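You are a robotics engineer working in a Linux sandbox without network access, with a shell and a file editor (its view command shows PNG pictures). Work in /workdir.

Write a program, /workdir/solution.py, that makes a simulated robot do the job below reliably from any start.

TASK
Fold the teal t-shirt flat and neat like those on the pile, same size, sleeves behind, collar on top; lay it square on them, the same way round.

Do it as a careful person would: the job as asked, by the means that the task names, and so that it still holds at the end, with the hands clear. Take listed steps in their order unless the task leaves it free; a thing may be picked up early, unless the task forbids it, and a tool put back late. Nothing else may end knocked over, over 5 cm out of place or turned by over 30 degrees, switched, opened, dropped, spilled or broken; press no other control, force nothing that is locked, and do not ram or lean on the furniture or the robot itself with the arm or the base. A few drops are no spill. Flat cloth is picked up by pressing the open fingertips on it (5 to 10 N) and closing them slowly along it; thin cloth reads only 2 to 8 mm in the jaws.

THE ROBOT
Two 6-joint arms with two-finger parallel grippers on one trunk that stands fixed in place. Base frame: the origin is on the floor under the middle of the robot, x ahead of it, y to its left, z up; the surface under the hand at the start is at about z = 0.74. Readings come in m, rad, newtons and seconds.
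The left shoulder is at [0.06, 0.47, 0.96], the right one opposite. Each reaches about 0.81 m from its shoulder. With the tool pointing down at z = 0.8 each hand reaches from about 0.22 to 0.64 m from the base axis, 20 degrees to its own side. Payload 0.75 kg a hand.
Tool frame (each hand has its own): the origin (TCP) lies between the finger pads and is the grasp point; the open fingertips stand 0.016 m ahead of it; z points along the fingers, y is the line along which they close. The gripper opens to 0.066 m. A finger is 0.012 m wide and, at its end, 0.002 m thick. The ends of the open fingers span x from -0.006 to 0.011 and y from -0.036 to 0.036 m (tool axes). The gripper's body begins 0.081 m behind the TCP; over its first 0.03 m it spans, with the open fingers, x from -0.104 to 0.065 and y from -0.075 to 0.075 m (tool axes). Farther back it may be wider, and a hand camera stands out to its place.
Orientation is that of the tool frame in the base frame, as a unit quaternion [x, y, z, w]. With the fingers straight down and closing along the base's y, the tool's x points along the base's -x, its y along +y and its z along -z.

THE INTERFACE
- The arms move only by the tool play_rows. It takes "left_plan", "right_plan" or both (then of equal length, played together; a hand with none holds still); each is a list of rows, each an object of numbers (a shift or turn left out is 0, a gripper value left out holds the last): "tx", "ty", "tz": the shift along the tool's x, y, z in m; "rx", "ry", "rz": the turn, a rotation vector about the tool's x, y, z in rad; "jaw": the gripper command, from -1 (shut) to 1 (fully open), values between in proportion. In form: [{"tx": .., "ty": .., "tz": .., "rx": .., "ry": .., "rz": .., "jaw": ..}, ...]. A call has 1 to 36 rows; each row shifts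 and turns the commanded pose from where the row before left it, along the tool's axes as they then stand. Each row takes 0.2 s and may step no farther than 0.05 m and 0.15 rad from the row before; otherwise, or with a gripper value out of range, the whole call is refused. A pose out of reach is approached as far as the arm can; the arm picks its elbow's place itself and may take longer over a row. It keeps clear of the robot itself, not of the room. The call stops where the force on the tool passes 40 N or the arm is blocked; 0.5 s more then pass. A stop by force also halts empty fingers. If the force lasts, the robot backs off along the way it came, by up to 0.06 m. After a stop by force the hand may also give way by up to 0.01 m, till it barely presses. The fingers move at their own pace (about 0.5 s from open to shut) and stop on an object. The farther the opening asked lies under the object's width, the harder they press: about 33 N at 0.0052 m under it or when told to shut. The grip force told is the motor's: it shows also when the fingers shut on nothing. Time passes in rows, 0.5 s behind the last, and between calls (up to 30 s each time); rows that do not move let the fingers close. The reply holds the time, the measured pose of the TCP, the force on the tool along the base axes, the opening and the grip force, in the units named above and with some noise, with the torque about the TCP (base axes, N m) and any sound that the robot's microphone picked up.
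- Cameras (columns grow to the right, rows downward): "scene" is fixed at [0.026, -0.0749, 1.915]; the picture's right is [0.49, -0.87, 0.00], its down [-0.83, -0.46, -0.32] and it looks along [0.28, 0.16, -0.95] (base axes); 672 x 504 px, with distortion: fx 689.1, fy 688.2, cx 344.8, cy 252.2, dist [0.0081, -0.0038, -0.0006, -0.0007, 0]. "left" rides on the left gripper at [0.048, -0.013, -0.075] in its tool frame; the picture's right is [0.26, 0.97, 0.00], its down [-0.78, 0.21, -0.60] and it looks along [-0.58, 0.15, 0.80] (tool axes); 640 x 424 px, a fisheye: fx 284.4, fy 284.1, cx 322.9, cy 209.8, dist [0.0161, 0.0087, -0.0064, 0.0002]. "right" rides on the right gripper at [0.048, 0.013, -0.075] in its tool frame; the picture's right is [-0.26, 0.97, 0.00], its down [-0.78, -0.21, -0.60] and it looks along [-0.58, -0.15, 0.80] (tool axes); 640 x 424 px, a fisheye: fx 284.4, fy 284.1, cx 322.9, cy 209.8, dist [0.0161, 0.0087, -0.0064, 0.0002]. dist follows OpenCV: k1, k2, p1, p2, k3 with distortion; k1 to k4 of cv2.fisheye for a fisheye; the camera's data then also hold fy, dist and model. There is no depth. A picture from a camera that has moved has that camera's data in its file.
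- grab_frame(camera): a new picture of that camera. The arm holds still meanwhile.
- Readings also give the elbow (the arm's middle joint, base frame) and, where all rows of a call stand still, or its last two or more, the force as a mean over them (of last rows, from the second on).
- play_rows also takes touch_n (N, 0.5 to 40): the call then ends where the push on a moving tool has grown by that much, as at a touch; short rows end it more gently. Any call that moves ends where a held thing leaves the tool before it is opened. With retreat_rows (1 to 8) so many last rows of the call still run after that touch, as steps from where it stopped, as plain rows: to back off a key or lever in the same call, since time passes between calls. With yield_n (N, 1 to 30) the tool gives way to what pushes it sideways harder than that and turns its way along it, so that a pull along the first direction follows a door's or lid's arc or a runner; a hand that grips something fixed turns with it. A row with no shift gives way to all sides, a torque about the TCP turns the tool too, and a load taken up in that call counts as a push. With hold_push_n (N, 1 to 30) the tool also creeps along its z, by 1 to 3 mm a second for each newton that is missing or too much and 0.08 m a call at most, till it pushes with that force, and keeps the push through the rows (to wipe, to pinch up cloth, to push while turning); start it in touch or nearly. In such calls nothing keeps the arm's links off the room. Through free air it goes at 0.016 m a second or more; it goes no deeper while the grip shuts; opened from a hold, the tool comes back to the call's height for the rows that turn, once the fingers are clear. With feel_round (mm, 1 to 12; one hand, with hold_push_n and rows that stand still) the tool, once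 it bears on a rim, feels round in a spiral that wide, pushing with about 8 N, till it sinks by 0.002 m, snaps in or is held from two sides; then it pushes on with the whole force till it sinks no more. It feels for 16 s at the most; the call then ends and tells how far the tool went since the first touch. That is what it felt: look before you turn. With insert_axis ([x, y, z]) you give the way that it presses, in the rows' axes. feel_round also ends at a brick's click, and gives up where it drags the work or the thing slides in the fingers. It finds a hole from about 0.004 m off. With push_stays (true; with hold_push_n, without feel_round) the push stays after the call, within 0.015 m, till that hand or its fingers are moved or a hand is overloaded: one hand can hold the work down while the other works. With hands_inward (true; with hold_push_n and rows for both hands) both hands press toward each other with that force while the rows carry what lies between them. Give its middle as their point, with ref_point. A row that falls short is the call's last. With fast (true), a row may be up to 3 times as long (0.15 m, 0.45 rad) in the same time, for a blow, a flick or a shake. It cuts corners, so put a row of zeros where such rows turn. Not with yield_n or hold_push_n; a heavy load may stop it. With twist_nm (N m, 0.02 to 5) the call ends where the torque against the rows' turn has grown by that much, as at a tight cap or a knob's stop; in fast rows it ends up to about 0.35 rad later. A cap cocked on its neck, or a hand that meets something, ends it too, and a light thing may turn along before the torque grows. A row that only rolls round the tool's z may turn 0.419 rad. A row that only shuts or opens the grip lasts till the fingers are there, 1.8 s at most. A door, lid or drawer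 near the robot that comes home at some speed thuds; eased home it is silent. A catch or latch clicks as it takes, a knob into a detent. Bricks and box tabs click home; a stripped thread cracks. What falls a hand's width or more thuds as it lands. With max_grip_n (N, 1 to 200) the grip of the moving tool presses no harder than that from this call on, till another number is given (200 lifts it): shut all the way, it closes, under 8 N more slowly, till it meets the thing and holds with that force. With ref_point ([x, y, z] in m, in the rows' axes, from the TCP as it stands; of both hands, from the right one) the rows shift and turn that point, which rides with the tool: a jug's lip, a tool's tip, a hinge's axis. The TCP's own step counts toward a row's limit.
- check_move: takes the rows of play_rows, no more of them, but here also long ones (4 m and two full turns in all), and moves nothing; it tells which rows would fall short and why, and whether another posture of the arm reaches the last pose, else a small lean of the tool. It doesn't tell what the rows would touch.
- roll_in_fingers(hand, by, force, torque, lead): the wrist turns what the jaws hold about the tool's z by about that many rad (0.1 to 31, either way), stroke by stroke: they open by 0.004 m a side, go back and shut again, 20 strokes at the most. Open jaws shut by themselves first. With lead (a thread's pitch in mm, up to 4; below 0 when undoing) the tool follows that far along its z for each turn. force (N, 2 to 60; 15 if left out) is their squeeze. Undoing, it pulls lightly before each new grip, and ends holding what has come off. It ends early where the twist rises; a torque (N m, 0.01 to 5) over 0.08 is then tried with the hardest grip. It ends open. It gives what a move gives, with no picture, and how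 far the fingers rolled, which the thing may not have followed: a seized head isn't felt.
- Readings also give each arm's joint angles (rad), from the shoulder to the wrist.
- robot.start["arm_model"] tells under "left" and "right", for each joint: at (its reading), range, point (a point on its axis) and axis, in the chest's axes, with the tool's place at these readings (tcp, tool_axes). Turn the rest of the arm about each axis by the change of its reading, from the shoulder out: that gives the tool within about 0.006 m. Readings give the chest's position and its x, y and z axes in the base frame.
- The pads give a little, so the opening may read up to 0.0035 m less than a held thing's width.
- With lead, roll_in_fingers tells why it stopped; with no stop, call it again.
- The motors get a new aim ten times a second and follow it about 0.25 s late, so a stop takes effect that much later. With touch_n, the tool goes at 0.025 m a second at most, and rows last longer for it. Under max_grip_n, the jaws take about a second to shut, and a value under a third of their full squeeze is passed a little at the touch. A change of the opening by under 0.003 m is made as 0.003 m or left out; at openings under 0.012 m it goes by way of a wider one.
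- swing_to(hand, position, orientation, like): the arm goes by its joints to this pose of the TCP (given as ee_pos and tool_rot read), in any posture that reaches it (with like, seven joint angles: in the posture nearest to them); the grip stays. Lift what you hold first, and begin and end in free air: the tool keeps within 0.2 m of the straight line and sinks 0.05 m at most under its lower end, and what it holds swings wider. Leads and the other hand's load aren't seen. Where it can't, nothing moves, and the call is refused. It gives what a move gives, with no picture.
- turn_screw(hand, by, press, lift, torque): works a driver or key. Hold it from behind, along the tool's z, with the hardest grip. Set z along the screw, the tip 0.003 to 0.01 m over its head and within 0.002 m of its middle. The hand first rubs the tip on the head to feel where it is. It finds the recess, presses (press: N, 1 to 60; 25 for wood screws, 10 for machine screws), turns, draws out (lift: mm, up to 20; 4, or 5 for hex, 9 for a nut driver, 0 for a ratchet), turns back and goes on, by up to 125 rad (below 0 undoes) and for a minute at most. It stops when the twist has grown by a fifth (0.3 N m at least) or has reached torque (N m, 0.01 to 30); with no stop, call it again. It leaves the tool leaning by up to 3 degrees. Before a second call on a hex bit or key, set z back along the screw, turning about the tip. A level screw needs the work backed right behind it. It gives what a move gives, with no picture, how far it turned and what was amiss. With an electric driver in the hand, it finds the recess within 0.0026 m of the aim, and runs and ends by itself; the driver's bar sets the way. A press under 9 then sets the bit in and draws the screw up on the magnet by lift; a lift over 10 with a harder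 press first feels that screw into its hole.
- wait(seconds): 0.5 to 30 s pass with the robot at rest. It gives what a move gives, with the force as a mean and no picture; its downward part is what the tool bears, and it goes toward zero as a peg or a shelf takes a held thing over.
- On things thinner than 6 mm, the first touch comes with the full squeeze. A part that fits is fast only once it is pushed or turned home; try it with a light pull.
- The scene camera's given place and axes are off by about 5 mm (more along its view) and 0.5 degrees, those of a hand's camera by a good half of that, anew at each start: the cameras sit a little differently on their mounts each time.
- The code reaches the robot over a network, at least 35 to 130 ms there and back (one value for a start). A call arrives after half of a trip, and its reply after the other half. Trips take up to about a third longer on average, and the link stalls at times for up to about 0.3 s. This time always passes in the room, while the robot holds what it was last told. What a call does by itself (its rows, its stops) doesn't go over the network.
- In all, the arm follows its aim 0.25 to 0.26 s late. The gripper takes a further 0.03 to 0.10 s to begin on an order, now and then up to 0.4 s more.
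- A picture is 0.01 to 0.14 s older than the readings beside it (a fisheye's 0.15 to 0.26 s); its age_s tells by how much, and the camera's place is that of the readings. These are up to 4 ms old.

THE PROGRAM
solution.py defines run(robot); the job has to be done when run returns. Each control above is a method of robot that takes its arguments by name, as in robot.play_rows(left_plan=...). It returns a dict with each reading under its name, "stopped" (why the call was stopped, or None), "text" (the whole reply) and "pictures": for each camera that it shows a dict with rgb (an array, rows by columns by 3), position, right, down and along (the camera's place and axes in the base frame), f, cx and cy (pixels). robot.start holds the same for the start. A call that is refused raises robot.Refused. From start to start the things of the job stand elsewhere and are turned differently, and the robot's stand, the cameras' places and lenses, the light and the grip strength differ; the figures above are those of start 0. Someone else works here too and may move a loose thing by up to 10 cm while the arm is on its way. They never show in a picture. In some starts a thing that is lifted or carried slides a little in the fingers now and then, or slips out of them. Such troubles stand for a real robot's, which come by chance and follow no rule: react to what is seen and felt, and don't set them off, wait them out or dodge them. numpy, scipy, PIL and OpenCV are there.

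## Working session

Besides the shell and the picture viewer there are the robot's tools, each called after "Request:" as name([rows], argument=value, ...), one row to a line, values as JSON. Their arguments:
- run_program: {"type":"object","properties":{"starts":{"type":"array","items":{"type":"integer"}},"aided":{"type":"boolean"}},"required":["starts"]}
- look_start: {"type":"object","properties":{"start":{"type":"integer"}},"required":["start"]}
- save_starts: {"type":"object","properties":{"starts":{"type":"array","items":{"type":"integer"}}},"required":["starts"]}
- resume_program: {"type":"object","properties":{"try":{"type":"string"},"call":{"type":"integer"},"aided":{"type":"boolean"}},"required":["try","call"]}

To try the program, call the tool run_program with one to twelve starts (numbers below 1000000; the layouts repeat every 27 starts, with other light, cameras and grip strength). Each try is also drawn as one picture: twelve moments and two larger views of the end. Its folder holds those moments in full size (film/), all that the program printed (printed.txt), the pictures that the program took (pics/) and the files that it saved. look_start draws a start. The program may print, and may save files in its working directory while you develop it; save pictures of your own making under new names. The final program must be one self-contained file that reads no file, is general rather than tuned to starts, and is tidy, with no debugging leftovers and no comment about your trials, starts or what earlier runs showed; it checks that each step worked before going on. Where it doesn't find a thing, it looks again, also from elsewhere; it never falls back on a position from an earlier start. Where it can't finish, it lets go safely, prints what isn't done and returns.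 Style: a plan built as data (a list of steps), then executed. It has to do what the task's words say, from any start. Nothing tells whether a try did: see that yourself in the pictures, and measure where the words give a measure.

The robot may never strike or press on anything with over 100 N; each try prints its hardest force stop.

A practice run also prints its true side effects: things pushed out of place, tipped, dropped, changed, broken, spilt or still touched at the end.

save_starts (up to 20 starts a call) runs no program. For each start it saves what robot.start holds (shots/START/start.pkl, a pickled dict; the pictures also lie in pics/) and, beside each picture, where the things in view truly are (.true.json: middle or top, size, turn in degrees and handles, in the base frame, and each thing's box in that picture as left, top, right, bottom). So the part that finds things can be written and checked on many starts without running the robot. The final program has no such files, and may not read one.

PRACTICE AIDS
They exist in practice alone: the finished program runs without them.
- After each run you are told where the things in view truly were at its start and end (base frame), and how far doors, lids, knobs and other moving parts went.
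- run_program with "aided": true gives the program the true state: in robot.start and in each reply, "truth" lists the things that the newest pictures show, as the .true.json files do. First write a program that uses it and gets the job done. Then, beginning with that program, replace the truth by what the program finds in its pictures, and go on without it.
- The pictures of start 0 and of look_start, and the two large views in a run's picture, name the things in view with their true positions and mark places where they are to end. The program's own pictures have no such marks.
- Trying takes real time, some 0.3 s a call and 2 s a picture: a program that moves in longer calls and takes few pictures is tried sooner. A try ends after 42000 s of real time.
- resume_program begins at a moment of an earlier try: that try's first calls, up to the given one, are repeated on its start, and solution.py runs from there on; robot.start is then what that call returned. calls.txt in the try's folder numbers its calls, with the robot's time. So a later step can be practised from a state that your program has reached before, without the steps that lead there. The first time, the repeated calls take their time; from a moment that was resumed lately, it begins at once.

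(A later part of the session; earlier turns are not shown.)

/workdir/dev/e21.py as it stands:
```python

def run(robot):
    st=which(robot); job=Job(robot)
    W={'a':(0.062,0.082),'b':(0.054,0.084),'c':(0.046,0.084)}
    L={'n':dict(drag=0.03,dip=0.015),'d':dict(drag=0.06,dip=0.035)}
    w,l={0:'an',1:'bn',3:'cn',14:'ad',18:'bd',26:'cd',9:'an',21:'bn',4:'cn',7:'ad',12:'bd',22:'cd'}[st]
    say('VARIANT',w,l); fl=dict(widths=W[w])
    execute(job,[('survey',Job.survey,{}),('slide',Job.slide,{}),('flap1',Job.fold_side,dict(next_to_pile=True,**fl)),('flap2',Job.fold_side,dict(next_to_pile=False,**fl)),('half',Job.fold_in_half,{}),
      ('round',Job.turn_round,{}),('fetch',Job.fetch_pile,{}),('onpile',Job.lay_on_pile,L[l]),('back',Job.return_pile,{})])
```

View /workdir/pics/m.png

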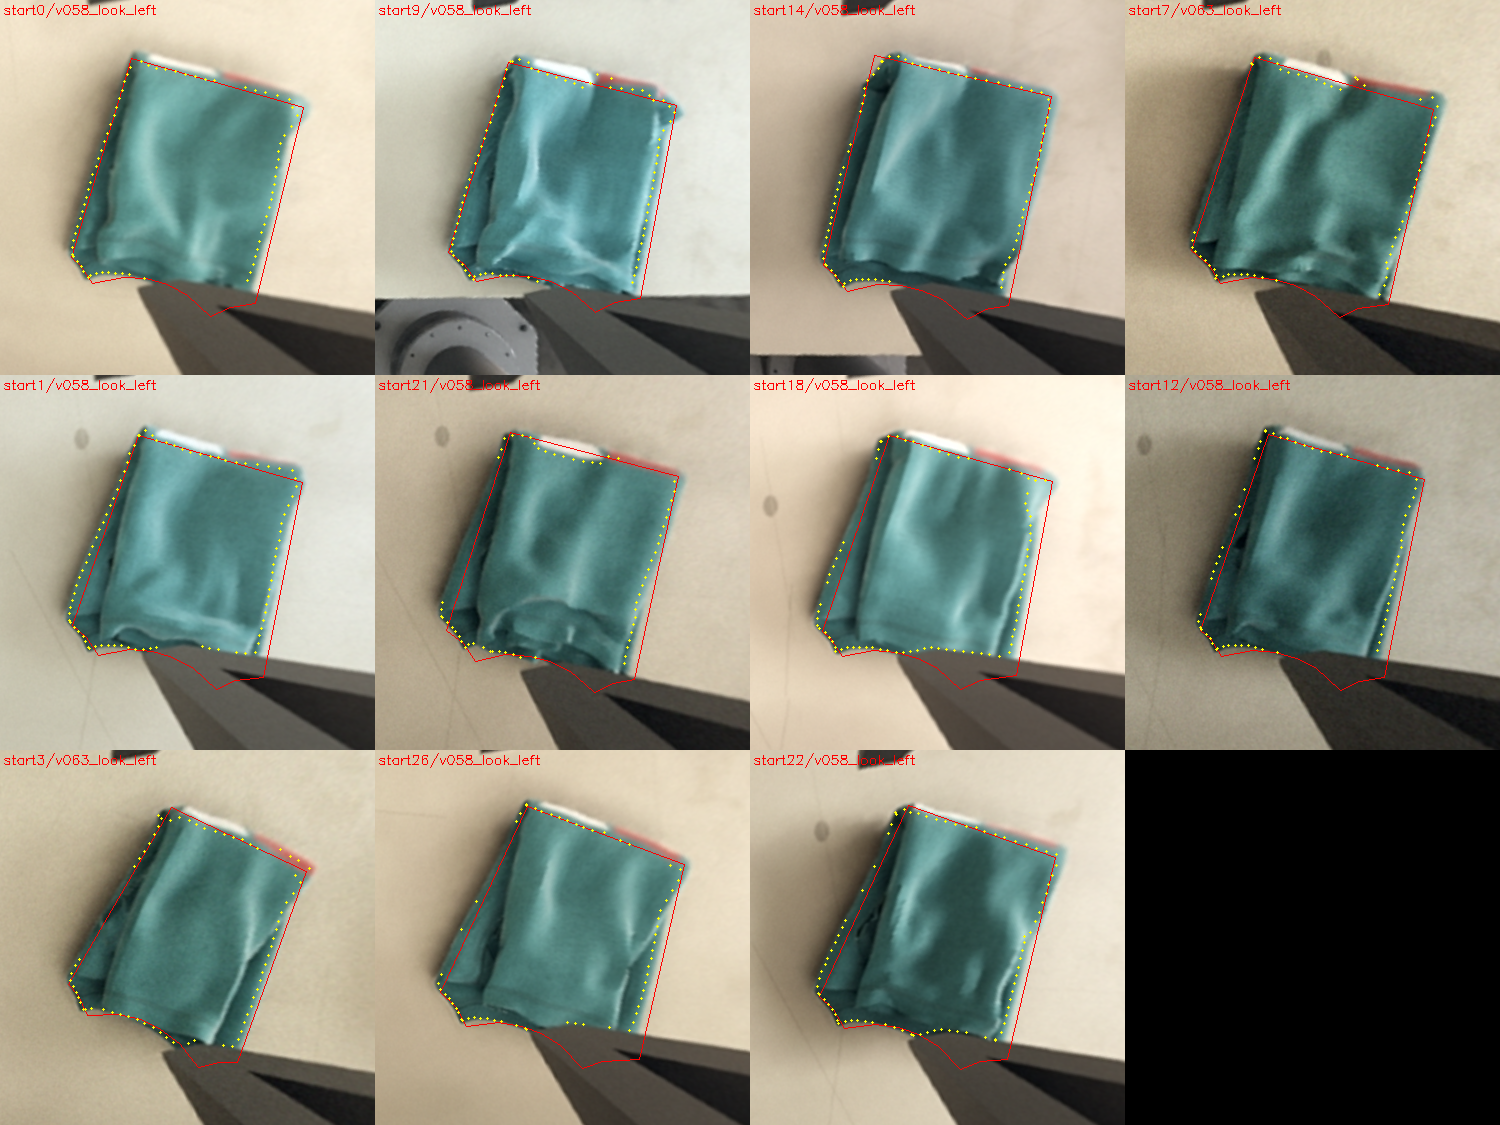

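```bash
cd /workdir/runs; cat > ../dev/bias.py <<'E'
import re,glob,sys,numpy as np
np.set_printoptions(precision=1,suppress=True,linewidth=200)
def parse(f):
    R=[]
    for l in open(f):
        m=re.match(r'(\S*)\s+t=(\d+)/\d+ (\w) xy=\[(.*?)\] h=(\S+) a=\[(.*?)\] d=\[(.*?)\] F=\[(.*?)\] w=(\S+)',l)
        if m: R.append(dict(tag=m[1],t=int(m[2]),hand=m[3],xy=np.array(m[4].split(),float),h=float(m[5]),d=np.array(m[7].split(),float),F=np.array(m[8].split(','),float),w=float(m[9])))
    return R
if __name__=='__main__':
  for f in sorted(glob.glob(sys.argv[1]+'_start*/log.txt')):
    R=parse(f); print(f)
    for h in 'lr':
        Q=[r for r in R if r['hand']==h]
        free=np.array([r['d'] for r in Q if r['tag'] in('survey','look','pile')]); 
        early=np.array([r['d'] for r in Q if r['tag'] in('survey',)])
        pre=[(Q[i-2]['d'],Q[i-1]['d'],Q[i+1]['d'],Q[i+1]['F'][2],Q[i+1]['h']) for i in range(2,len(Q)-1) if Q[i]['tag']=='down' and Q[i-1]['tag']!='down']
        print('  ',h,'survey',early.mean(0),'all',free.mean(0),free.std(0),'| hover z',np.array([p[0][2] for p in pre]),'pre z',np.array([p[1][2] for p in pre]),'Fz',np.array([p[3] for p in pre]))
E
python3 ../dev/bias.py 029; grep -n '|' 029_start3/log.txt | cut -c1-250 | head; grep -E '^(survey|look|over) ' 029_start3/log.txt | awk '$3=="l"' | cut -c1-130 | head -40
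```

```text
029_start0/log.txt
   l survey [ 0.9 -0.1 -0.5] all [ 0.5 -0.3 -0.4] [1.1 0.9 1.4] | hover z [ 0.8  0.8  2.2 -0.3 -1.6  1.7] pre z [ 3.   0.6 -0.4 -0.9 -0.5  0.3] Fz [11.3 14.7  8.  15.6 12.8 14.7]
   r survey [0.  1.3 1.1] all [-0.3  0.8  0.3] [1.3 1.5 2.4] | hover z [4.  2.3 2.7 3.9 0.6 4.8 3.2] pre z [ 2.2  7.9  3.7  4.2 -0.9  4.1  4.1] Fz [ 6.1 10.6  9.5 11.5  9.2 11.9 12.5]
029_start1/log.txt
   l survey [-0.7 -0.9 -0.6] all [-0.3 -1.  -1.3] [1.1 0.9 1.5] | hover z [-0.4 -0.8 -2.  -0.2 -1.5  0.1] pre z [-0.1  0.6 -2.  -0.1  0.4  0.7] Fz [14.2 13.4 13.1 12.8 11.8 16.7]
   r survey [-0.4  1.1 -1.1] all [ 0.2  1.2 -1.3] [1.3 1.1 1.1] | hover z [ 0.7  0.3 -2.4 -0.8  0.2 -0.6  0.6] pre z [-0.8  0.2 -2.3 -0.7 -0.3 -2.5  2. ] Fz [11.5 13.8 14.8 14.2 13.7 10.8 20.5]
029_start12/log.txt
   l survey [-0.3 -0.4  0.3] all [-0.4 -0.8  0.5] [1.2 0.9 0.8] | hover z [ 2.1 -0.6  0.7  1.2  0.9  2.5] pre z [ 2.  -0.5  3.4  0.5  1.3  2.1] Fz [ 9.2 12.8  8.  14.5 11.7 11.5]
   r survey [-0.6  1.6  0.1] all [-0.1  1.8 -0. ] [1.2 0.8 1.4] | hover z [1.6 1.4 0.8 2.2 0.6 2.6 2.5] pre z [3.9 0.7 1.4 1.3 0.2 2.5 3.3] Fz [ 7.5  9.1 10.5 12.7 10.2 10.3 15.4]
029_start14/log.txt
   l survey [-1.2 -1.  -0.6] all [-0.9 -1.  -1.1] [1.  0.9 0.9] | hover z [ 0.4 -0.7 -0.9 -1.5 -1.5 -0.9] pre z [-0.3 -0.2 -1.2 -0.5 -1.  -0.1] Fz [11.9 12.3 13.4 15.5 14.7 15.1]
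   r survey [-2.   1.5 -1.2] all [-1.5  1.1 -0.6] [1.1 0.8 1.5] | hover z [1.1 1.7 2.2 3.2 0.6 1.8 4. ] pre z [0.9 1.3 3.3 3.6 0.8 2.5 3.5] Fz [10.1  9.9 10.5 10.2 14.9 10.3 13.2]
029_start18/log.txt
   l survey [-0.2  0.2 -0.9] all [-0.6 -0.3 -1.3] [1.5 1.  1.7] | hover z [ 1.4  0.5 -0.1  2.4  2.7  0.8] pre z [1.8 0.6 2.7 3.  2.8 1.7] Fz [11.2 10.5 12.5 13.7 13.5 14.9]
   r survey [-1.3  0.7 -0.7] all [-0.8  1.2 -0.5] [1.4 1.8 1.6] | hover z [ 2.6  1.8  4.5  4.5 -1.   5.9  3.7] pre z [ 2.9 -1.4  3.6  3.6  2.   4.6  4.2] Fz [ 7.5 10.9  7.7  8.4 10.8 11.2 12.2]
029_start21/log.txt
   l survey [-1.  -0.7 -0.8] all [-1.5 -0.7 -0.8] [1.1 0.8 1.4] | hover z [1.4 1.5 0.8 1.9 1.4 1.5 1.1 1.9] pre z [ 1.2  2.2 -0.2  2.5  2.5  1.8  0.6  3.3] Fz [10.8 10.9  9.8  8.  10.6 13.7 12.9  9.1]
   r survey [-0.4  1.3  0. ] all [0.4 1.1 0.3] [1.2 0.9 0.8] | hover z [ 1.3  0.9 -0.9 -0.8  1.4  0.4  1.6  2.   2.9] pre z [ 0.2  1.3 -1.4  0.4  2.3  0.4  1.1  2.3  2.2] Fz [ 9.9  9.1 12.8 15.1  8.6 12.5 13.7  9.6 12. ]
029_start22/log.txt
   l survey [-0.9 -0.7  0.3] all [-0.5 -0.5  0.2] [1.6 0.9 1.2] | hover z [ 1.  -1.6  1.2  0.6  0.1  0.2] pre z [ 1.2  0.   1.8  0.3 -0.6  1.4] Fz [ 7.9 12.8 11.3 17.1 11.7 12. ]
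   r survey [ 0.2  1.  -0.4] all [ 0.2  1.4 -0.6] [1.2 1.1 1.1] | hover z [ 1.7  0.2 -1.8 -1.1  1.1  0.1 -0.2] pre z [ 2.5  0.5 -1.9 -0.5  0.6  1.1  0.3] Fz [ 7.9 12.5 12.8 15.3  9.8 13.9 13.2]
029_start26/log.txt
   l survey [-0.4 -0.8 -0.3] all [ 0.4 -1.6 -0.5] [1.1 1.  1.6] | hover z [ 2.4  0.6  0.1  0.  -0.4  1.5  2.1  2.5] pre z [ 1.9 -0.2 -2.2  2.1  1.   2.   3.   3.2] Fz [ 9.  13.4 15.8 12.8 13.7 12.7 14.  13.8]
   r survey [-0.1  1.5 -1.1] all [-0.5  1.3 -1.1] [1.  0.9 0.7] | hover z [ 0.3 -0.4 -2.2 -0.9  0.1 -1.2 -1.2 -0. ] pre z [ 0.6  0.6 -1.1 -1.   0.3 -1.5 -1.9 -0.4] Fz [11.6 12.4 13.2 16.4 12.2 13.4 13.7 14. ]
029_start3/log.txt
   l survey [-1.3 -0.7  0.1] all [-2.8 -3.5 -1. ] [18.8  9.7 20.8] | hover z [ 1.1 -1.7 10.9 11.9 10.8 15.1 16.3] pre z [ 1.3 -0.  13.7 13.1 11.2 15.6 14.4] Fz [11.1 14.   1.9  1.8  1.6  3.8  4.4]
   r survey [-1.7  1.9 -1.2] all [ 6.6 12.7  0.7] [34.8 61.  22.3] | hover z [ 1.8  1.1 17.4 16.8 14.1 14.1 17.5 11.1] pre z [ 1.1  0.3 19.6 18.  13.4 17.  20.4 13.3] Fz [9.5 9.  2.3 2.  2.  1.6 2.5 4.6]
029_start4/log.txt
   l survey [-0.3 -1.3 -1.7] all [-0.1 -1.3 -1.9] [1.4 0.9 1.2] | hover z [ 0.2 -0.5 -0.9  1.4  0.5 -1.3] pre z [-0.3 -0.5 -0.7 -0.3  0.  -0.2] Fz [10.9 14.5 14.2 13.2 17.3 19. ]
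   r survey [-0.8  0.8 -0.3] all [-1.5  0.8 -0.9] [1.3 1.1 1.9] | hover z [ 0.8 -0.7  1.7  1.8  1.2  2.4] pre z [2.9 1.1 1.  1.8 1.  2.5] Fz [ 9.2  9.5 11.  12.  11.   9.7]
029_start7/log.txt
   l survey [-1.6 -1.2 -1.1] all [-1.6 -1.6 -1.1] [1.1 1.1 1.7] | hover z [ 0.3  0.2  1.3  2.7  2.1 -0.7  1.8] pre z [ 1.2 -0.2  0.6  1.9  1.3  0.2  4.6] Fz [ 9.3  9.4 11.4 12.4 11.3 12.7 11.9]
   r survey [ 0.8  0.1 -1. ] all [ 1.5  0.4 -1.2] [1.5 1.1 1.3] | hover z [-0.5 -0.7 -1.3 -5.4 -1.1 -0.6 -3.4  0.8] pre z [-0.9 -2.9 -2.3 -4.1 -3.5 -0.3 -4.   1.9] Fz [12.1 11.4 12.1 15.8 21.2 15.2 12.5 14.7]
029_start9/log.txt
   l survey [-0.3 -0.3 -0.3] all [-0.5 -0.9 -0.4] [1.6 1.5 1.2] | hover z [ 2.2 -2.2  1.6  1.4  1.5  0.2] pre z [ 1.8 -0.2  3.4  0.9  2.6  1.4] Fz [11.9 15.2  9.9 12.5  9.6 12. ]
   r survey [-0.4  1.  -0.7] all [-0.6  1.5 -0.8] [1.5 1.7 1.9] | hover z [ 3.8  1.1  2.5  1.  -0.8  2.4  2.4] pre z [ 2.4  2.3  4.9  1.5 -1.7  2.9  4.6] Fz [11.5 11.2  5.5  9.2 15.4 11.  14.3]
100:     | right hand out of reach, approached as far as the arm can: row 6 (row 6: the arm can't take that pose from this posture; short by 0.011 m and 0.105 rad)
103:     | right hand out of reach, approached as far as the arm can: row 1 (row 1: the arm can't take that pose from this posture; short by 0.019 m and 0.035 rad)
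107:     | right hand out of reach, approached as far as the arm can: row 4 (row 4: the arm can't take that pose from this posture; short by 0.023 m and 0.035 rad)
survey   t=3/3 l xy=[0.319 0.439] h=199.2 a=[-30.  -0.  -0.] d=[-0.8 -0.9 -0.8] F=[4.8, -1.0, 0.8] w=66.0 g=0
survey   t=7/8 l xy=[0.312 0.191] h=240.3 a=[-0. -0.  0.] d=[-0.6  0.7  0.3] F=[-1.8, 3.2, -1.8] w=66.0 g=0
survey   t=11/11 l xy=[0.484 0.257] h=223.0 a=[-80.   0.  -0.] d=[0.1 0.1 3. ] F=[-5.9, 2.8, -1.8] w=66.0 g=0
survey   t=16/16 l xy=[0.32  0.439] h=197.8 a=[-30.  -0.  -0.] d=[-0.5 -0.9 -2.2] F=[4.9, -1.0, 0.5] w=66.0 g=0
survey   t=21/21 l xy=[0.319 0.439] h=197.5 a=[-30.  -0.  -0.] d=[-1.4 -0.8 -2.5] F=[3.0, -0.2, 0.7] w=66.0 g=0
survey   t=26/25 l xy=[0.318 0.439] h=197.2 a=[-30.  -0.  -0.] d=[-2.  -0.7 -2.8] F=[2.9, -0.7, -0.6] w=66.0 g=0
survey   t=28/28 l xy=[0.507 0.282] h=102.8 a=[-0. -0. -0.] d=[ 1.2 -0.8  2.8] F=[-4.8, 3.9, 1.0] w=66.0 g=0
survey   t=32/31 l xy=[0.488 0.238] h=97.4 a=[-35.  24. -17.] d=[-0.4 -0.1 -2.6] F=[5.9, -2.0, -1.8] w=66.0 g=0
survey   t=36/35 l xy=[0.543 0.286] h=120.9 a=[-130.   -0.   -0.] d=[ 0.8 -1.8  0.9] F=[-6.9, 2.6, -0.4] w=66.0 g=0
survey   t=40/39 l xy=[0.316 0.253] h=118.4 a=[-90.  -0.   1.] d=[-0.7  1.5 -1.6] F=[3.9, -3.6, -1.3] w=66.0 g=0
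survey   t=43/42 l xy=[0.292 0.115] h=90.8 a=[-60.  13. -21.] d=[1.7 1.7 0.8] F=[0.6, 0.3, 1.3] w=66.0 g=0
survey   t=48/47 l xy=[0.439 0.257] h=141.7 a=[40. -0. -0.] d=[ 1.1 -1.1  1.7] F=[-5.1, 2.7, -0.5] w=66.0 g=0
survey   t=53/51 l xy=[0.318 0.438] h=200.9 a=[-30.  -0.  -0.] d=[-1.7 -1.9  0.9] F=[3.7, -0.9, -0.1] w=66.0 g=0
survey   t=56/55 l xy=[0.317 0.438] h=200.3 a=[-30.  -1.  -0.] d=[-2.8 -1.7  0.3] F=[3.7, -0.1, -0.3] w=66.0 g=0
survey   t=61/61 l xy=[0.317 0.438] h=200.8 a=[-30.  -0.  -0.] d=[-3.  -1.7  0.8] F=[2.8, -0.8, -0.7] w=66.0 g=0
survey   t=64/65 l xy=[0.316 0.439] h=200.2 a=[-30.  -1.  -0.] d=[-4.  -1.2  0.2] F=[2.4, 0.7, -0.4] w=66.0 g=0
survey   t=67/68 l xy=[0.316 0.439] h=200.8 a=[-30.  -1.  -0.] d=[-3.9 -1.2  0.8] F=[1.8, -0.3, -1.1] w=66.0 g=0
survey   t=72/73 l xy=[0.316 0.439] h=200.8 a=[-30.  -1.  -0.] d=[-3.9 -1.2  0.8] F=[0.8, -1.0, 0.3] w=66.0 g=0
survey   t=77/77 l xy=[0.316 0.439] h=200.8 a=[-30.  -1.  -0.] d=[-4.4 -1.1  0.8] F=[0.9, 0.4, 0.3] w=66.0 g=0
over     t=94/96 l xy=[0.454 0.222] h=88.1 a=[-37.  -0.   0.] d=[0.5 0.6 1.1] F=[-4.2, 2.8, -0.5] w=66.0 g=0
over     t=97/100 l xy=[0.455 0.222] h=31.3 a=[-37.   0.   0.] d=[0.7 0.4 1.3] F=[-0.1, -0.7, 1.6] w=66.0 g=0
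look     t=107/211 l xy=[0.497 0.213] h=220.6 a=[-80.  -0.   0.] d=[0.8 0.9 0.6] F=[1.1, -1.5, -2.7] w=66.0 g=0
look     t=112/215 l xy=[0.32  0.439] h=200.2 a=[-30.  -1.  -0.] d=[-0.4 -0.8  0.2] F=[4.7, -1.0, 1.4] w=66.0 g=0
look     t=117/219 l xy=[0.319 0.439] h=199.9 a=[-30.  -1.  -0.] d=[-0.9 -0.8 -0.1] F=[3.1, -1.5, -0.2] w=66.0 g=0
over     t=121/225 l xy=[ 0.297 -0.035] h=85.2 a=[-47.   3.   3.] d=[ 1.  -1.1 -1.7] F=[-3.5, 7.7, 0.6] w=66.0 g=0
over     t=125/230 l xy=[ 0.302 -0.029] h=29.9 a=[-47.   3.   3.] d=[ 2.7  2.2 -0. ] F=[-0.1, 0.1, 1.9] w=33.5 g=0
look     t=144/593 l xy=[0.372 0.054] h=82.9 a=[  1.   9. -28.] d=[-126.8  -66.4 -137.1] F=[0.1, -0.6, -3.5] w=31.0 g=0
look     t=150/598 l xy=[0.321 0.435] h=201.8 a=[-30.   1.  -2.] d=[ 1.3 -5.3  1.8] F=[0.4, 0.3, -2.8] w=66.0 g=0
look     t=154/602 l xy=[0.322 0.435] h=202.8 a=[-30.   1.  -2.] d=[ 2.  -4.9  2.8] F=[1.6, -0.3, -1.9] w=66.0 g=0
over     t=160/608 l xy=[0.585 0.201] h=97.7 a=[-7.  2. -5.] d=[ 2.4 -6.3 10.9] F=[-9.6, 5.8, 0.0] w=66.0 g=0
over     t=163/612 l xy=[0.585 0.199] h=43.6 a=[-7.  2. -4.] d=[ 3.2 -5.6 13.7] F=[1.3, -0.5, 1.7] w=30.2 g=0
look     t=179/731 l xy=[0.497 0.115] h=233.3 a=[-80.   5.  -5.] d=[-1.  -2.2 13.3] F=[-7.4, 4.9, -3.1] w=66.0 g=0
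look     t=184/735 l xy=[0.324 0.437] h=203.1 a=[-30.   1.  -2.] d=[ 4.4 -2.8  3.1] F=[4.2, 0.4, -1.2] w=66.0 g=0
look     t=188/738 l xy=[0.323 0.437] h=203.1 a=[-30.   1.  -2.] d=[ 3.3 -2.7  3.1] F=[3.8, -1.4, 0.0] w=66.0 g=0
over     t=193/743 l xy=[0.586 0.201] h=98.8 a=[-7.  0. -4.] d=[ 2.9 -6.1 11.9] F=[-10.3, 4.6, -1.4] w=66.0 g=0
over     t=196/747 l xy=[0.586 0.198] h=43.1 a=[-7.  0. -4.] d=[ 4.4 -5.2 13.1] F=[0.5, -0.2, 2.5] w=30.5 g=0
look     t=218/984 l xy=[0.497 0.147] h=231.2 a=[-80.   1.  -1.] d=[ 3.  -3.  11.2] F=[-7.5, 5.0, -2.5] w=65.8 g=0
look     t=222/988 l xy=[0.324 0.438] h=201.2 a=[-31.   1.  -1.] d=[ 4.4 -2.   1.2] F=[4.0, -0.7, 0.8] w=65.8 g=0
look     t=227/991 l xy=[0.323 0.438] h=200.6 a=[-31.   1.  -1.] d=[ 3.1 -1.9  0.6] F=[4.4, -0.7, -0.5] w=65.8 g=0
over     t=232/996 l xy=[0.29  0.091] h=93.8 a=[ 89.   9. -19.] d=[ 5.  -4.5 10.8] F=[-1.8, 4.4, 1.0] w=65.8 g=0
```

```bash
cd /workdir/dev && ls -la && wc -l core.py rig.py job.py devlib.py e21.py && cat core.py
```

```text
total 400
drwxr-xr-x 2 agent agent  4096 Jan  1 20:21 .
drwxr-xr-x 8 agent agent  4096 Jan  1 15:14 ..
-rw-r--r-- 1 agent agent  1128 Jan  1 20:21 bias.py
-rw-r--r-- 1 agent agent   496 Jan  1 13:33 build.py
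-rw-r--r-- 1 agent agent  1123 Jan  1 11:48 calib.py
-rw-r--r-- 1 agent agent  3009 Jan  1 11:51 calib2.py
-rw-r--r-- 1 agent agent  1998 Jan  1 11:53 calib3.py
-rw-r--r-- 1 agent agent  2865 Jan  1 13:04 calib4.py
-rw-r--r-- 1 agent agent 11159 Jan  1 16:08 core.py
-rw-r--r-- 1 agent agent  8698 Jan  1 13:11 core_old.py
-rw-r--r-- 1 agent agent  8844 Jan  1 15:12 core_v2.py
-rw-r--r-- 1 agent agent   745 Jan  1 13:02 cover.py
-rw-r--r-- 1 agent agent   704 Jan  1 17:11 crop.py
-rw-r--r-- 1 agent agent  4747 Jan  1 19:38 devlib.py
-rw-r--r-- 1 agent agent  1145 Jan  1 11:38 e1.py
-rw-r--r-- 1 agent agent  1133 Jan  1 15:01 e10.py
-rw-r--r-- 1 agent agent   443 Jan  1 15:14 e11.py
-rw-r--r-- 1 agent agent  1091 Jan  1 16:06 e12.py
-rw-r--r-- 1 agent agent   753 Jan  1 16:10 e13.py
-rw-r--r-- 1 agent agent   172 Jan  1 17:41 e14.py
-rw-r--r-- 1 agent agent  2973 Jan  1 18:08 e15.py
-rw-r--r-- 1 agent agent  2760 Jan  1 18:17 e16.py
-rw-r--r-- 1 agent agent  1112 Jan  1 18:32 e17.py
-rw-r--r-- 1 agent agent  4125 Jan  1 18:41 e18.py
-rw-r--r-- 1 agent agent  4898 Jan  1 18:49 e19.py
-rw-r--r-- 1 agent agent   928 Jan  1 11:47 e2.py
-rw-r--r-- 1 agent agent  4904 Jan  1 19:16 e20.py
-rw-r--r-- 1 agent agent   658 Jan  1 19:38 e21.py
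-rw-r--r-- 1 agent agent   850 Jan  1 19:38 e22.py
-rw-r--r-- 1 agent agent   876 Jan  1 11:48 e3.py
-rw-r--r-- 1 agent agent  2891 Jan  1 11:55 e4.py
-rw-r--r-- 1 agent agent   827 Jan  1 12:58 e5.py
-rw-r--r-- 1 agent agent  3401 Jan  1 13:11 e6.py
-rw-r--r-- 1 agent agent   895 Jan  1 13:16 e7.py
-rw-r--r-- 1 agent agent   866 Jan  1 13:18 e8.py
-rw-r--r-- 1 agent agent  2173 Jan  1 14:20 e9.py
-rw-r--r-- 1 agent agent   602 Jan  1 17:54 edge.py
-rw-r--r-- 1 agent agent   941 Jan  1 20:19 endv.py
-rw-r--r-- 1 agent agent  1161 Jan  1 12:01 fric.py
-rw-r--r-- 1 agent agent  1754 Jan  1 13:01 fric2.py
-rw-r--r-- 1 agent agent  1289 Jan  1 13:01 fric3.py
-rw-r--r-- 1 agent agent  1186 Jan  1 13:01 fric4.py
-rw-r--r-- 1 agent agent  1121 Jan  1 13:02 fric5.py
-rw-r--r-- 1 agent agent  3952 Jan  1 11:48 geo.py
-rw-r--r-- 1 agent agent 23116 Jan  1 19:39 job.py
-rw-r--r-- 1 agent agent  7700 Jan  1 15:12 job_old.py
-rw-r--r-- 1 agent agent 20012 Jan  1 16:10 job_v2.py
-rw-r--r-- 1 agent agent 21903 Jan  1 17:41 job_v3.py
-rw-r--r-- 1 agent agent 23248 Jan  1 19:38 job_v4.py
-rw-r--r-- 1 agent agent   569 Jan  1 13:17 kfit.py
-rw-r--r-- 1 agent agent   974 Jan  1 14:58 lay.py
-rw-r--r-- 1 agent agent  3437 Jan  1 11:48 lib0.py
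-rw-r--r-- 1 agent agent   618 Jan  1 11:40 mont.py
-rw-r--r-- 1 agent agent   995 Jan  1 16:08 ov.py
-rw-r--r-- 1 agent agent  1223 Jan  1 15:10 pl.py
-rw-r--r-- 1 agent agent  1020 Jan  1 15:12 pl2.py
-rw-r--r-- 1 agent agent 16022 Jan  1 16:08 rig.py
-rw-r--r-- 1 agent agent 10075 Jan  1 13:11 rig_old.py
-rw-r--r-- 1 agent agent 12824 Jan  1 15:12 rig_v2.py
-rw-r--r-- 1 agent agent   669 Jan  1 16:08 t1.py
-rw-r--r-- 1 agent agent   604 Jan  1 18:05 tv.sh
-rw-r--r-- 1 agent agent  1945 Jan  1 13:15 vm.py
  240 core.py
  326 rig.py
  428 job.py
   91 devlib.py
    9 e21.py
 1094 total
import numpy as np
import cv2
from scipy.spatial.transform import Rotation

HANDS = ("left", "right")
SIDE = {"left": 1.0, "right": -1.0}
OTHER = {"left": "right", "right": "left"}
TABLE = 0.74            # height of the table top
CLOTH = TABLE + 0.003   # height of the edge of a flat garment
PILE_HEIGHT = 0.04
PILE_EDGE = TABLE + PILE_HEIGHT - 0.01   # height at which the pile's outline is seen
TIP = 0.016             # the fingertips stand this far ahead of the TCP
FULL_OPENING = 0.066
DEG = np.pi / 180


def mirrored(half):
    return np.array(half + [(u, -v) for u, v in half[::-1]])


# Outlines as (toward the collar, sideways): the open t-shirt from its hem, a folded one from its middle.
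SHIRT = mirrored([(0.0, 0.1345), (0.2065, 0.1345), (0.1905, 0.173), (0.264, 0.2175), (0.2915, 0.175),
                  (0.3215, 0.115), (0.3465, 0.058), (0.357, 0.046), (0.3465, 0.025), (0.343, 0.008)])
FOLDED = mirrored([(-0.085, 0.055), (-0.07, 0.069), (0.0, 0.076), (0.062, 0.077), (0.074, 0.052),
                   (0.085, 0.041), (0.076, 0.02)])


# ---------------------------------------------------------------- geometry

def turn(vector):
    """Rotation matrix of a rotation vector."""
    return cv2.Rodrigues(np.asarray(vector, float))[0]


def turn_of(matrix):
    """Rotation vector of a rotation matrix."""
    return Rotation.from_matrix(matrix).as_rotvec()


def unit(angle):
    return np.array([np.cos(angle), np.sin(angle)])


class Frame:
    """A place on the table: u runs along the heading, v to its left."""

    def __init__(self, x, y, heading):
        self.origin, self.heading = np.array([x, y], float), float(heading)
        self.axes = np.array([unit(heading), unit(heading + np.pi / 2)])

    def to_base(self, points):
        return self.origin + np.asarray(points, float) @ self.axes

    def to_own(self, points):
        return (np.asarray(points, float) - self.origin) @ self.axes.T

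    def numbers(self):
        return np.r_[self.origin, self.heading]

    def toward(self, other, share):
        return Frame(*(self.numbers() + share * (other.numbers() - self.numbers())))

    def grid(self, half_length, half_width, step):
        """Points of the table around the origin, by rows and columns."""
        u, v = np.arange(-half_length, half_length, step), np.arange(-half_width, half_width, step)
        return self.to_base(np.stack(np.meshgrid(u, v, indexing="ij"), -1))


def outside_by(polygon, points):
    """Signed distance of points from a clockwise polygon (positive outside), and its gradient."""
    points, sides = np.reshape(points, (-1, 2)), np.roll(polygon, -1, 0) - polygon
    rel = points[:, None] - polygon
    along = np.clip((rel * sides).sum(-1) / (sides * sides).sum(-1), 0, 1)
    off = rel - along[..., None] * sides
    nearest = (off * off).sum(-1).argmin(1)
    off, side = off[np.arange(len(points)), nearest], sides[nearest]
    sign = np.where(side[:, 0] * off[:, 1] > side[:, 1] * off[:, 0], 1.0, -1.0)
    distance = (np.linalg.norm(off, axis=1) + 1e-9) * sign
    return distance, off / distance[:, None]


# ---------------------------------------------------------------- arms

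class Chain:
    """Kinematics of one arm's six turning joints, in the base frame."""
    USED = [0, 1, 3, 4, 5, 6]

    def __init__(self, model, chest):
        self.at = np.array(model["at"])[self.USED]
        self.range = np.array(model["range"])[self.USED]
        self.points = np.array(model["point"])[self.USED] + chest
        axes = np.array(model["axis"])[self.USED]
        self.axes = axes / np.linalg.norm(axes, axis=1, keepdims=True)
        self.tcp = np.array(model["tcp"]) + chest
        self.tool = Rotation.from_matrix(np.array(model["tool_axes"]).T).as_matrix()
        self.shoulder = self.points[1]

    def solve(self, q):
        """TCP, tool axes and Jacobian at these joint angles."""
        rot, shift, axes, points = np.eye(3), np.zeros(3), [], []
        for axis, point, angle in zip(self.axes, self.points, q - self.at):
            axes.append(rot @ axis)
            points.append(rot @ point + shift)
            rot = rot @ turn(axis * angle)
            shift = points[-1] - rot @ point
        tcp, axes = rot @ self.tcp + shift, np.array(axes)
        return tcp, rot @ self.tool, np.hstack([np.cross(axes, tcp - np.array(points)), axes]).T

    def forward(self, q):
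        return self.solve(q)[:2]

    def inverse(self, position, axes, q):
        """Joint angles near q for a pose, or None."""
        q = np.array(q, float)
        for _ in range(30):
            tcp, rot, jacobian = self.solve(q)
            error = np.r_[position - tcp, turn_of(axes @ rot.T)]
            if np.abs(error).max() < 1e-4:
                return q
            step = np.linalg.solve(jacobian.T @ jacobian + 1e-6 * np.eye(6), jacobian.T @ error)
            q += step * min(1.0, 0.4 / np.abs(step).max())
        return None


# ---------------------------------------------------------------- cameras

class View:
    """One picture with the place and axes (rows: right, down, along) of its camera."""

    def __init__(self, name, picture, joints=None):
        self.name, self.joints, self.rgb = name, joints, np.asarray(picture["rgb"])
        self.position = np.array(picture["position"], float)
        self.axes = Rotation.from_matrix([picture[k] for k in ("right", "down", "along")]).as_matrix()
        self.told = (self.position, self.axes)
        self.focal = np.array([picture["f"], picture.get("fy", picture["f"])])
        self.centre = np.array([picture["cx"], picture["cy"]])
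        self.dist = np.array(picture.get("dist", np.zeros(5)), float)
        self.fisheye = picture.get("model") == "fisheye"

    def _bend(self, angle):
        k, a2 = self.dist, angle * angle
        return 1 + a2 * (k[0] + a2 * (k[1] + a2 * (k[2] + a2 * k[3])))

    def _distort(self, xy):
        k, x, y = self.dist, xy[..., 0], xy[..., 1]
        r2 = x * x + y * y
        gain = 1 + r2 * (k[0] + r2 * (k[1] + r2 * k[4]))
        return np.stack([x * gain + 2 * k[2] * x * y + k[3] * (r2 + 2 * x * x),
                         y * gain + k[2] * (r2 + 2 * y * y) + 2 * k[3] * x * y], -1)

    def pixels(self, points):
        own = (np.asarray(points, float) - self.position) @ self.axes.T
        if self.fisheye:
            radius = np.linalg.norm(own[..., :2], axis=-1, keepdims=True) + 1e-9
            angle = np.minimum(np.arctan2(radius, own[..., 2:]), 1.6)
            flat = own[..., :2] * angle * self._bend(angle) / radius
        else:
            flat = self._distort(np.clip(own[..., :2] / np.maximum(own[..., 2:], 1e-3), -1.5, 1.5))
        return flat * self.focal + self.centre

    def rays(self, pixels):
        """Unit rays of pixels, in the camera's own axes."""
        seen = (np.asarray(pixels, float) - self.centre) / self.focal
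        if self.fisheye:
            radius = np.linalg.norm(seen, axis=-1, keepdims=True) + 1e-9
            angle = radius
            for _ in range(5):
                angle = radius / self._bend(angle)
            return np.concatenate([seen / radius * np.sin(angle), np.cos(angle)], -1)
        flat = seen
        for _ in range(5):
            flat = flat + seen - self._distort(flat)
        rays = np.concatenate([flat, np.ones_like(flat[..., :1])], -1)
        return rays / np.linalg.norm(rays, axis=-1, keepdims=True)


def shown_at(view, mask, grid, height):
    """What a mask of the picture holds at a grid of points on a level."""
    pixels = view.pixels(np.dstack([grid, np.full(grid.shape[:2], height)])).astype(np.float32)
    return cv2.remap(mask.astype(np.uint8), pixels[..., 0], pixels[..., 1], cv2.INTER_NEAREST) > 0


def meet_level(position, axes, rays, height):
    """Where a camera's rays meet a level plane, and how far off that is."""
    rays = rays @ axes
    reach = (height - position[2]) / np.minimum(rays[..., 2], -0.05)
    return position[:2] + reach[..., None] * rays[..., :2], reach


def colours(rgb):
    """Masks of a picture's teal cloth, the yellow and red of its print and the table; and its teal-ness."""
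    red, green, blue = cv2.GaussianBlur(rgb.astype(np.float32), (0, 0), 0.8).transpose(2, 0, 1)
    teal = (np.minimum(green, blue) - red > 0.14 * (np.maximum(green, blue) + 25)) & (blue < 1.3 * green)
    teal = cv2.morphologyEx(teal.astype(np.uint8), cv2.MORPH_OPEN, np.ones((3, 3))) > 0
    level = np.median(green[teal]) if teal.any() else 120.0
    bright = (green > 0.92 * level) | (green > 0.65 * level) & (red > 1.1 * blue)
    return {"teal": teal, "red": (red > 1.5 * green + 10) & (blue > 0.7 * green),
            "yellow": (green - blue > 0.28 * green + 8) & (red > 0.9 * green) & (red < 1.3 * green),
            "table": ~teal & bright & (blue > 0.55 * red) & (green > 0.75 * red),
            "tealness": (green + blue) / 2 - red}


def cloth_edges(view, spacing=4):
    """Pixels (to a fraction) where cloth borders on bare table, and the way out from each."""
    seen = colours(view.rgb)
    beside = cv2.dilate(seen["teal"].astype(np.uint8), np.ones((41, 41))) > 0
    cloth = cv2.morphologyEx((seen["teal"] | seen["red"] & beside).astype(np.uint8), cv2.MORPH_CLOSE, np.ones((5, 5)))
    found, steps = [np.zeros((0, 4))], np.arange(-4.0, 7.1, 0.5)
    for contour in cv2.findContours(cloth, cv2.RETR_EXTERNAL, cv2.CHAIN_APPROX_NONE)[0]:
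        line = contour[:, 0].astype(np.float32)
        if len(line) < 60:
            continue
        ahead = np.roll(line, -4, 0) - np.roll(line, 4, 0)
        normal = np.c_[-ahead[:, 1], ahead[:, 0]] / (np.linalg.norm(ahead, axis=1, keepdims=True) + 1e-6)
        line, normal = line[::spacing], normal[::spacing]
        probes = (line[:, None] + steps[:, None] * normal[:, None]).astype(np.float32)
        profile, on_table, on_cloth = (
            cv2.remap(image.astype(np.float32), probes[..., 0], probes[..., 1], cv2.INTER_LINEAR)
            for image in (seen["tealness"], seen["table"], cloth))
        profile = np.abs(profile[:, :17] - profile[:, 15:18].mean(1, keepdims=True))
        within = np.clip(0.5 + (profile - profile[:, :3].mean(1, keepdims=True) / 2) / 12, 0, 1)
        offset = steps[0] - 0.25 + 0.5 * within.sum(1)
        good = (on_table[:, -6:].min(1) > 0.5) & (on_cloth[:, :3].min(1) > 0.5)
        found.append(np.c_[line + offset[:, None] * normal, normal][good])
    return np.hsplit(np.vstack(found), 2)


def edge_points(views, thickness=0.0, base=CLOTH):
    """Where on the table pictures show the outline of cloth of this thickness."""
    found = []
    for view in views:
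        pixels, normals = cloth_edges(view)
        points, along = (meet_level(view.position, view.axes, view.rays(p), base)[0]
                         for p in (pixels, pixels + normals[:, ::-1] * (1, -1)))
        out = (along - points)[:, ::-1] * (1, -1)
        out /= np.linalg.norm(out, axis=1, keepdims=True) + 1e-9
        slant = (points - view.position[:2]) / (view.position[2] - base)
        facing_away = (out * slant).sum(1, keepdims=True) > 0
        found.append(points - slant * thickness * np.where(facing_away, 0.85, 0.3))
    return np.vstack(found)
```

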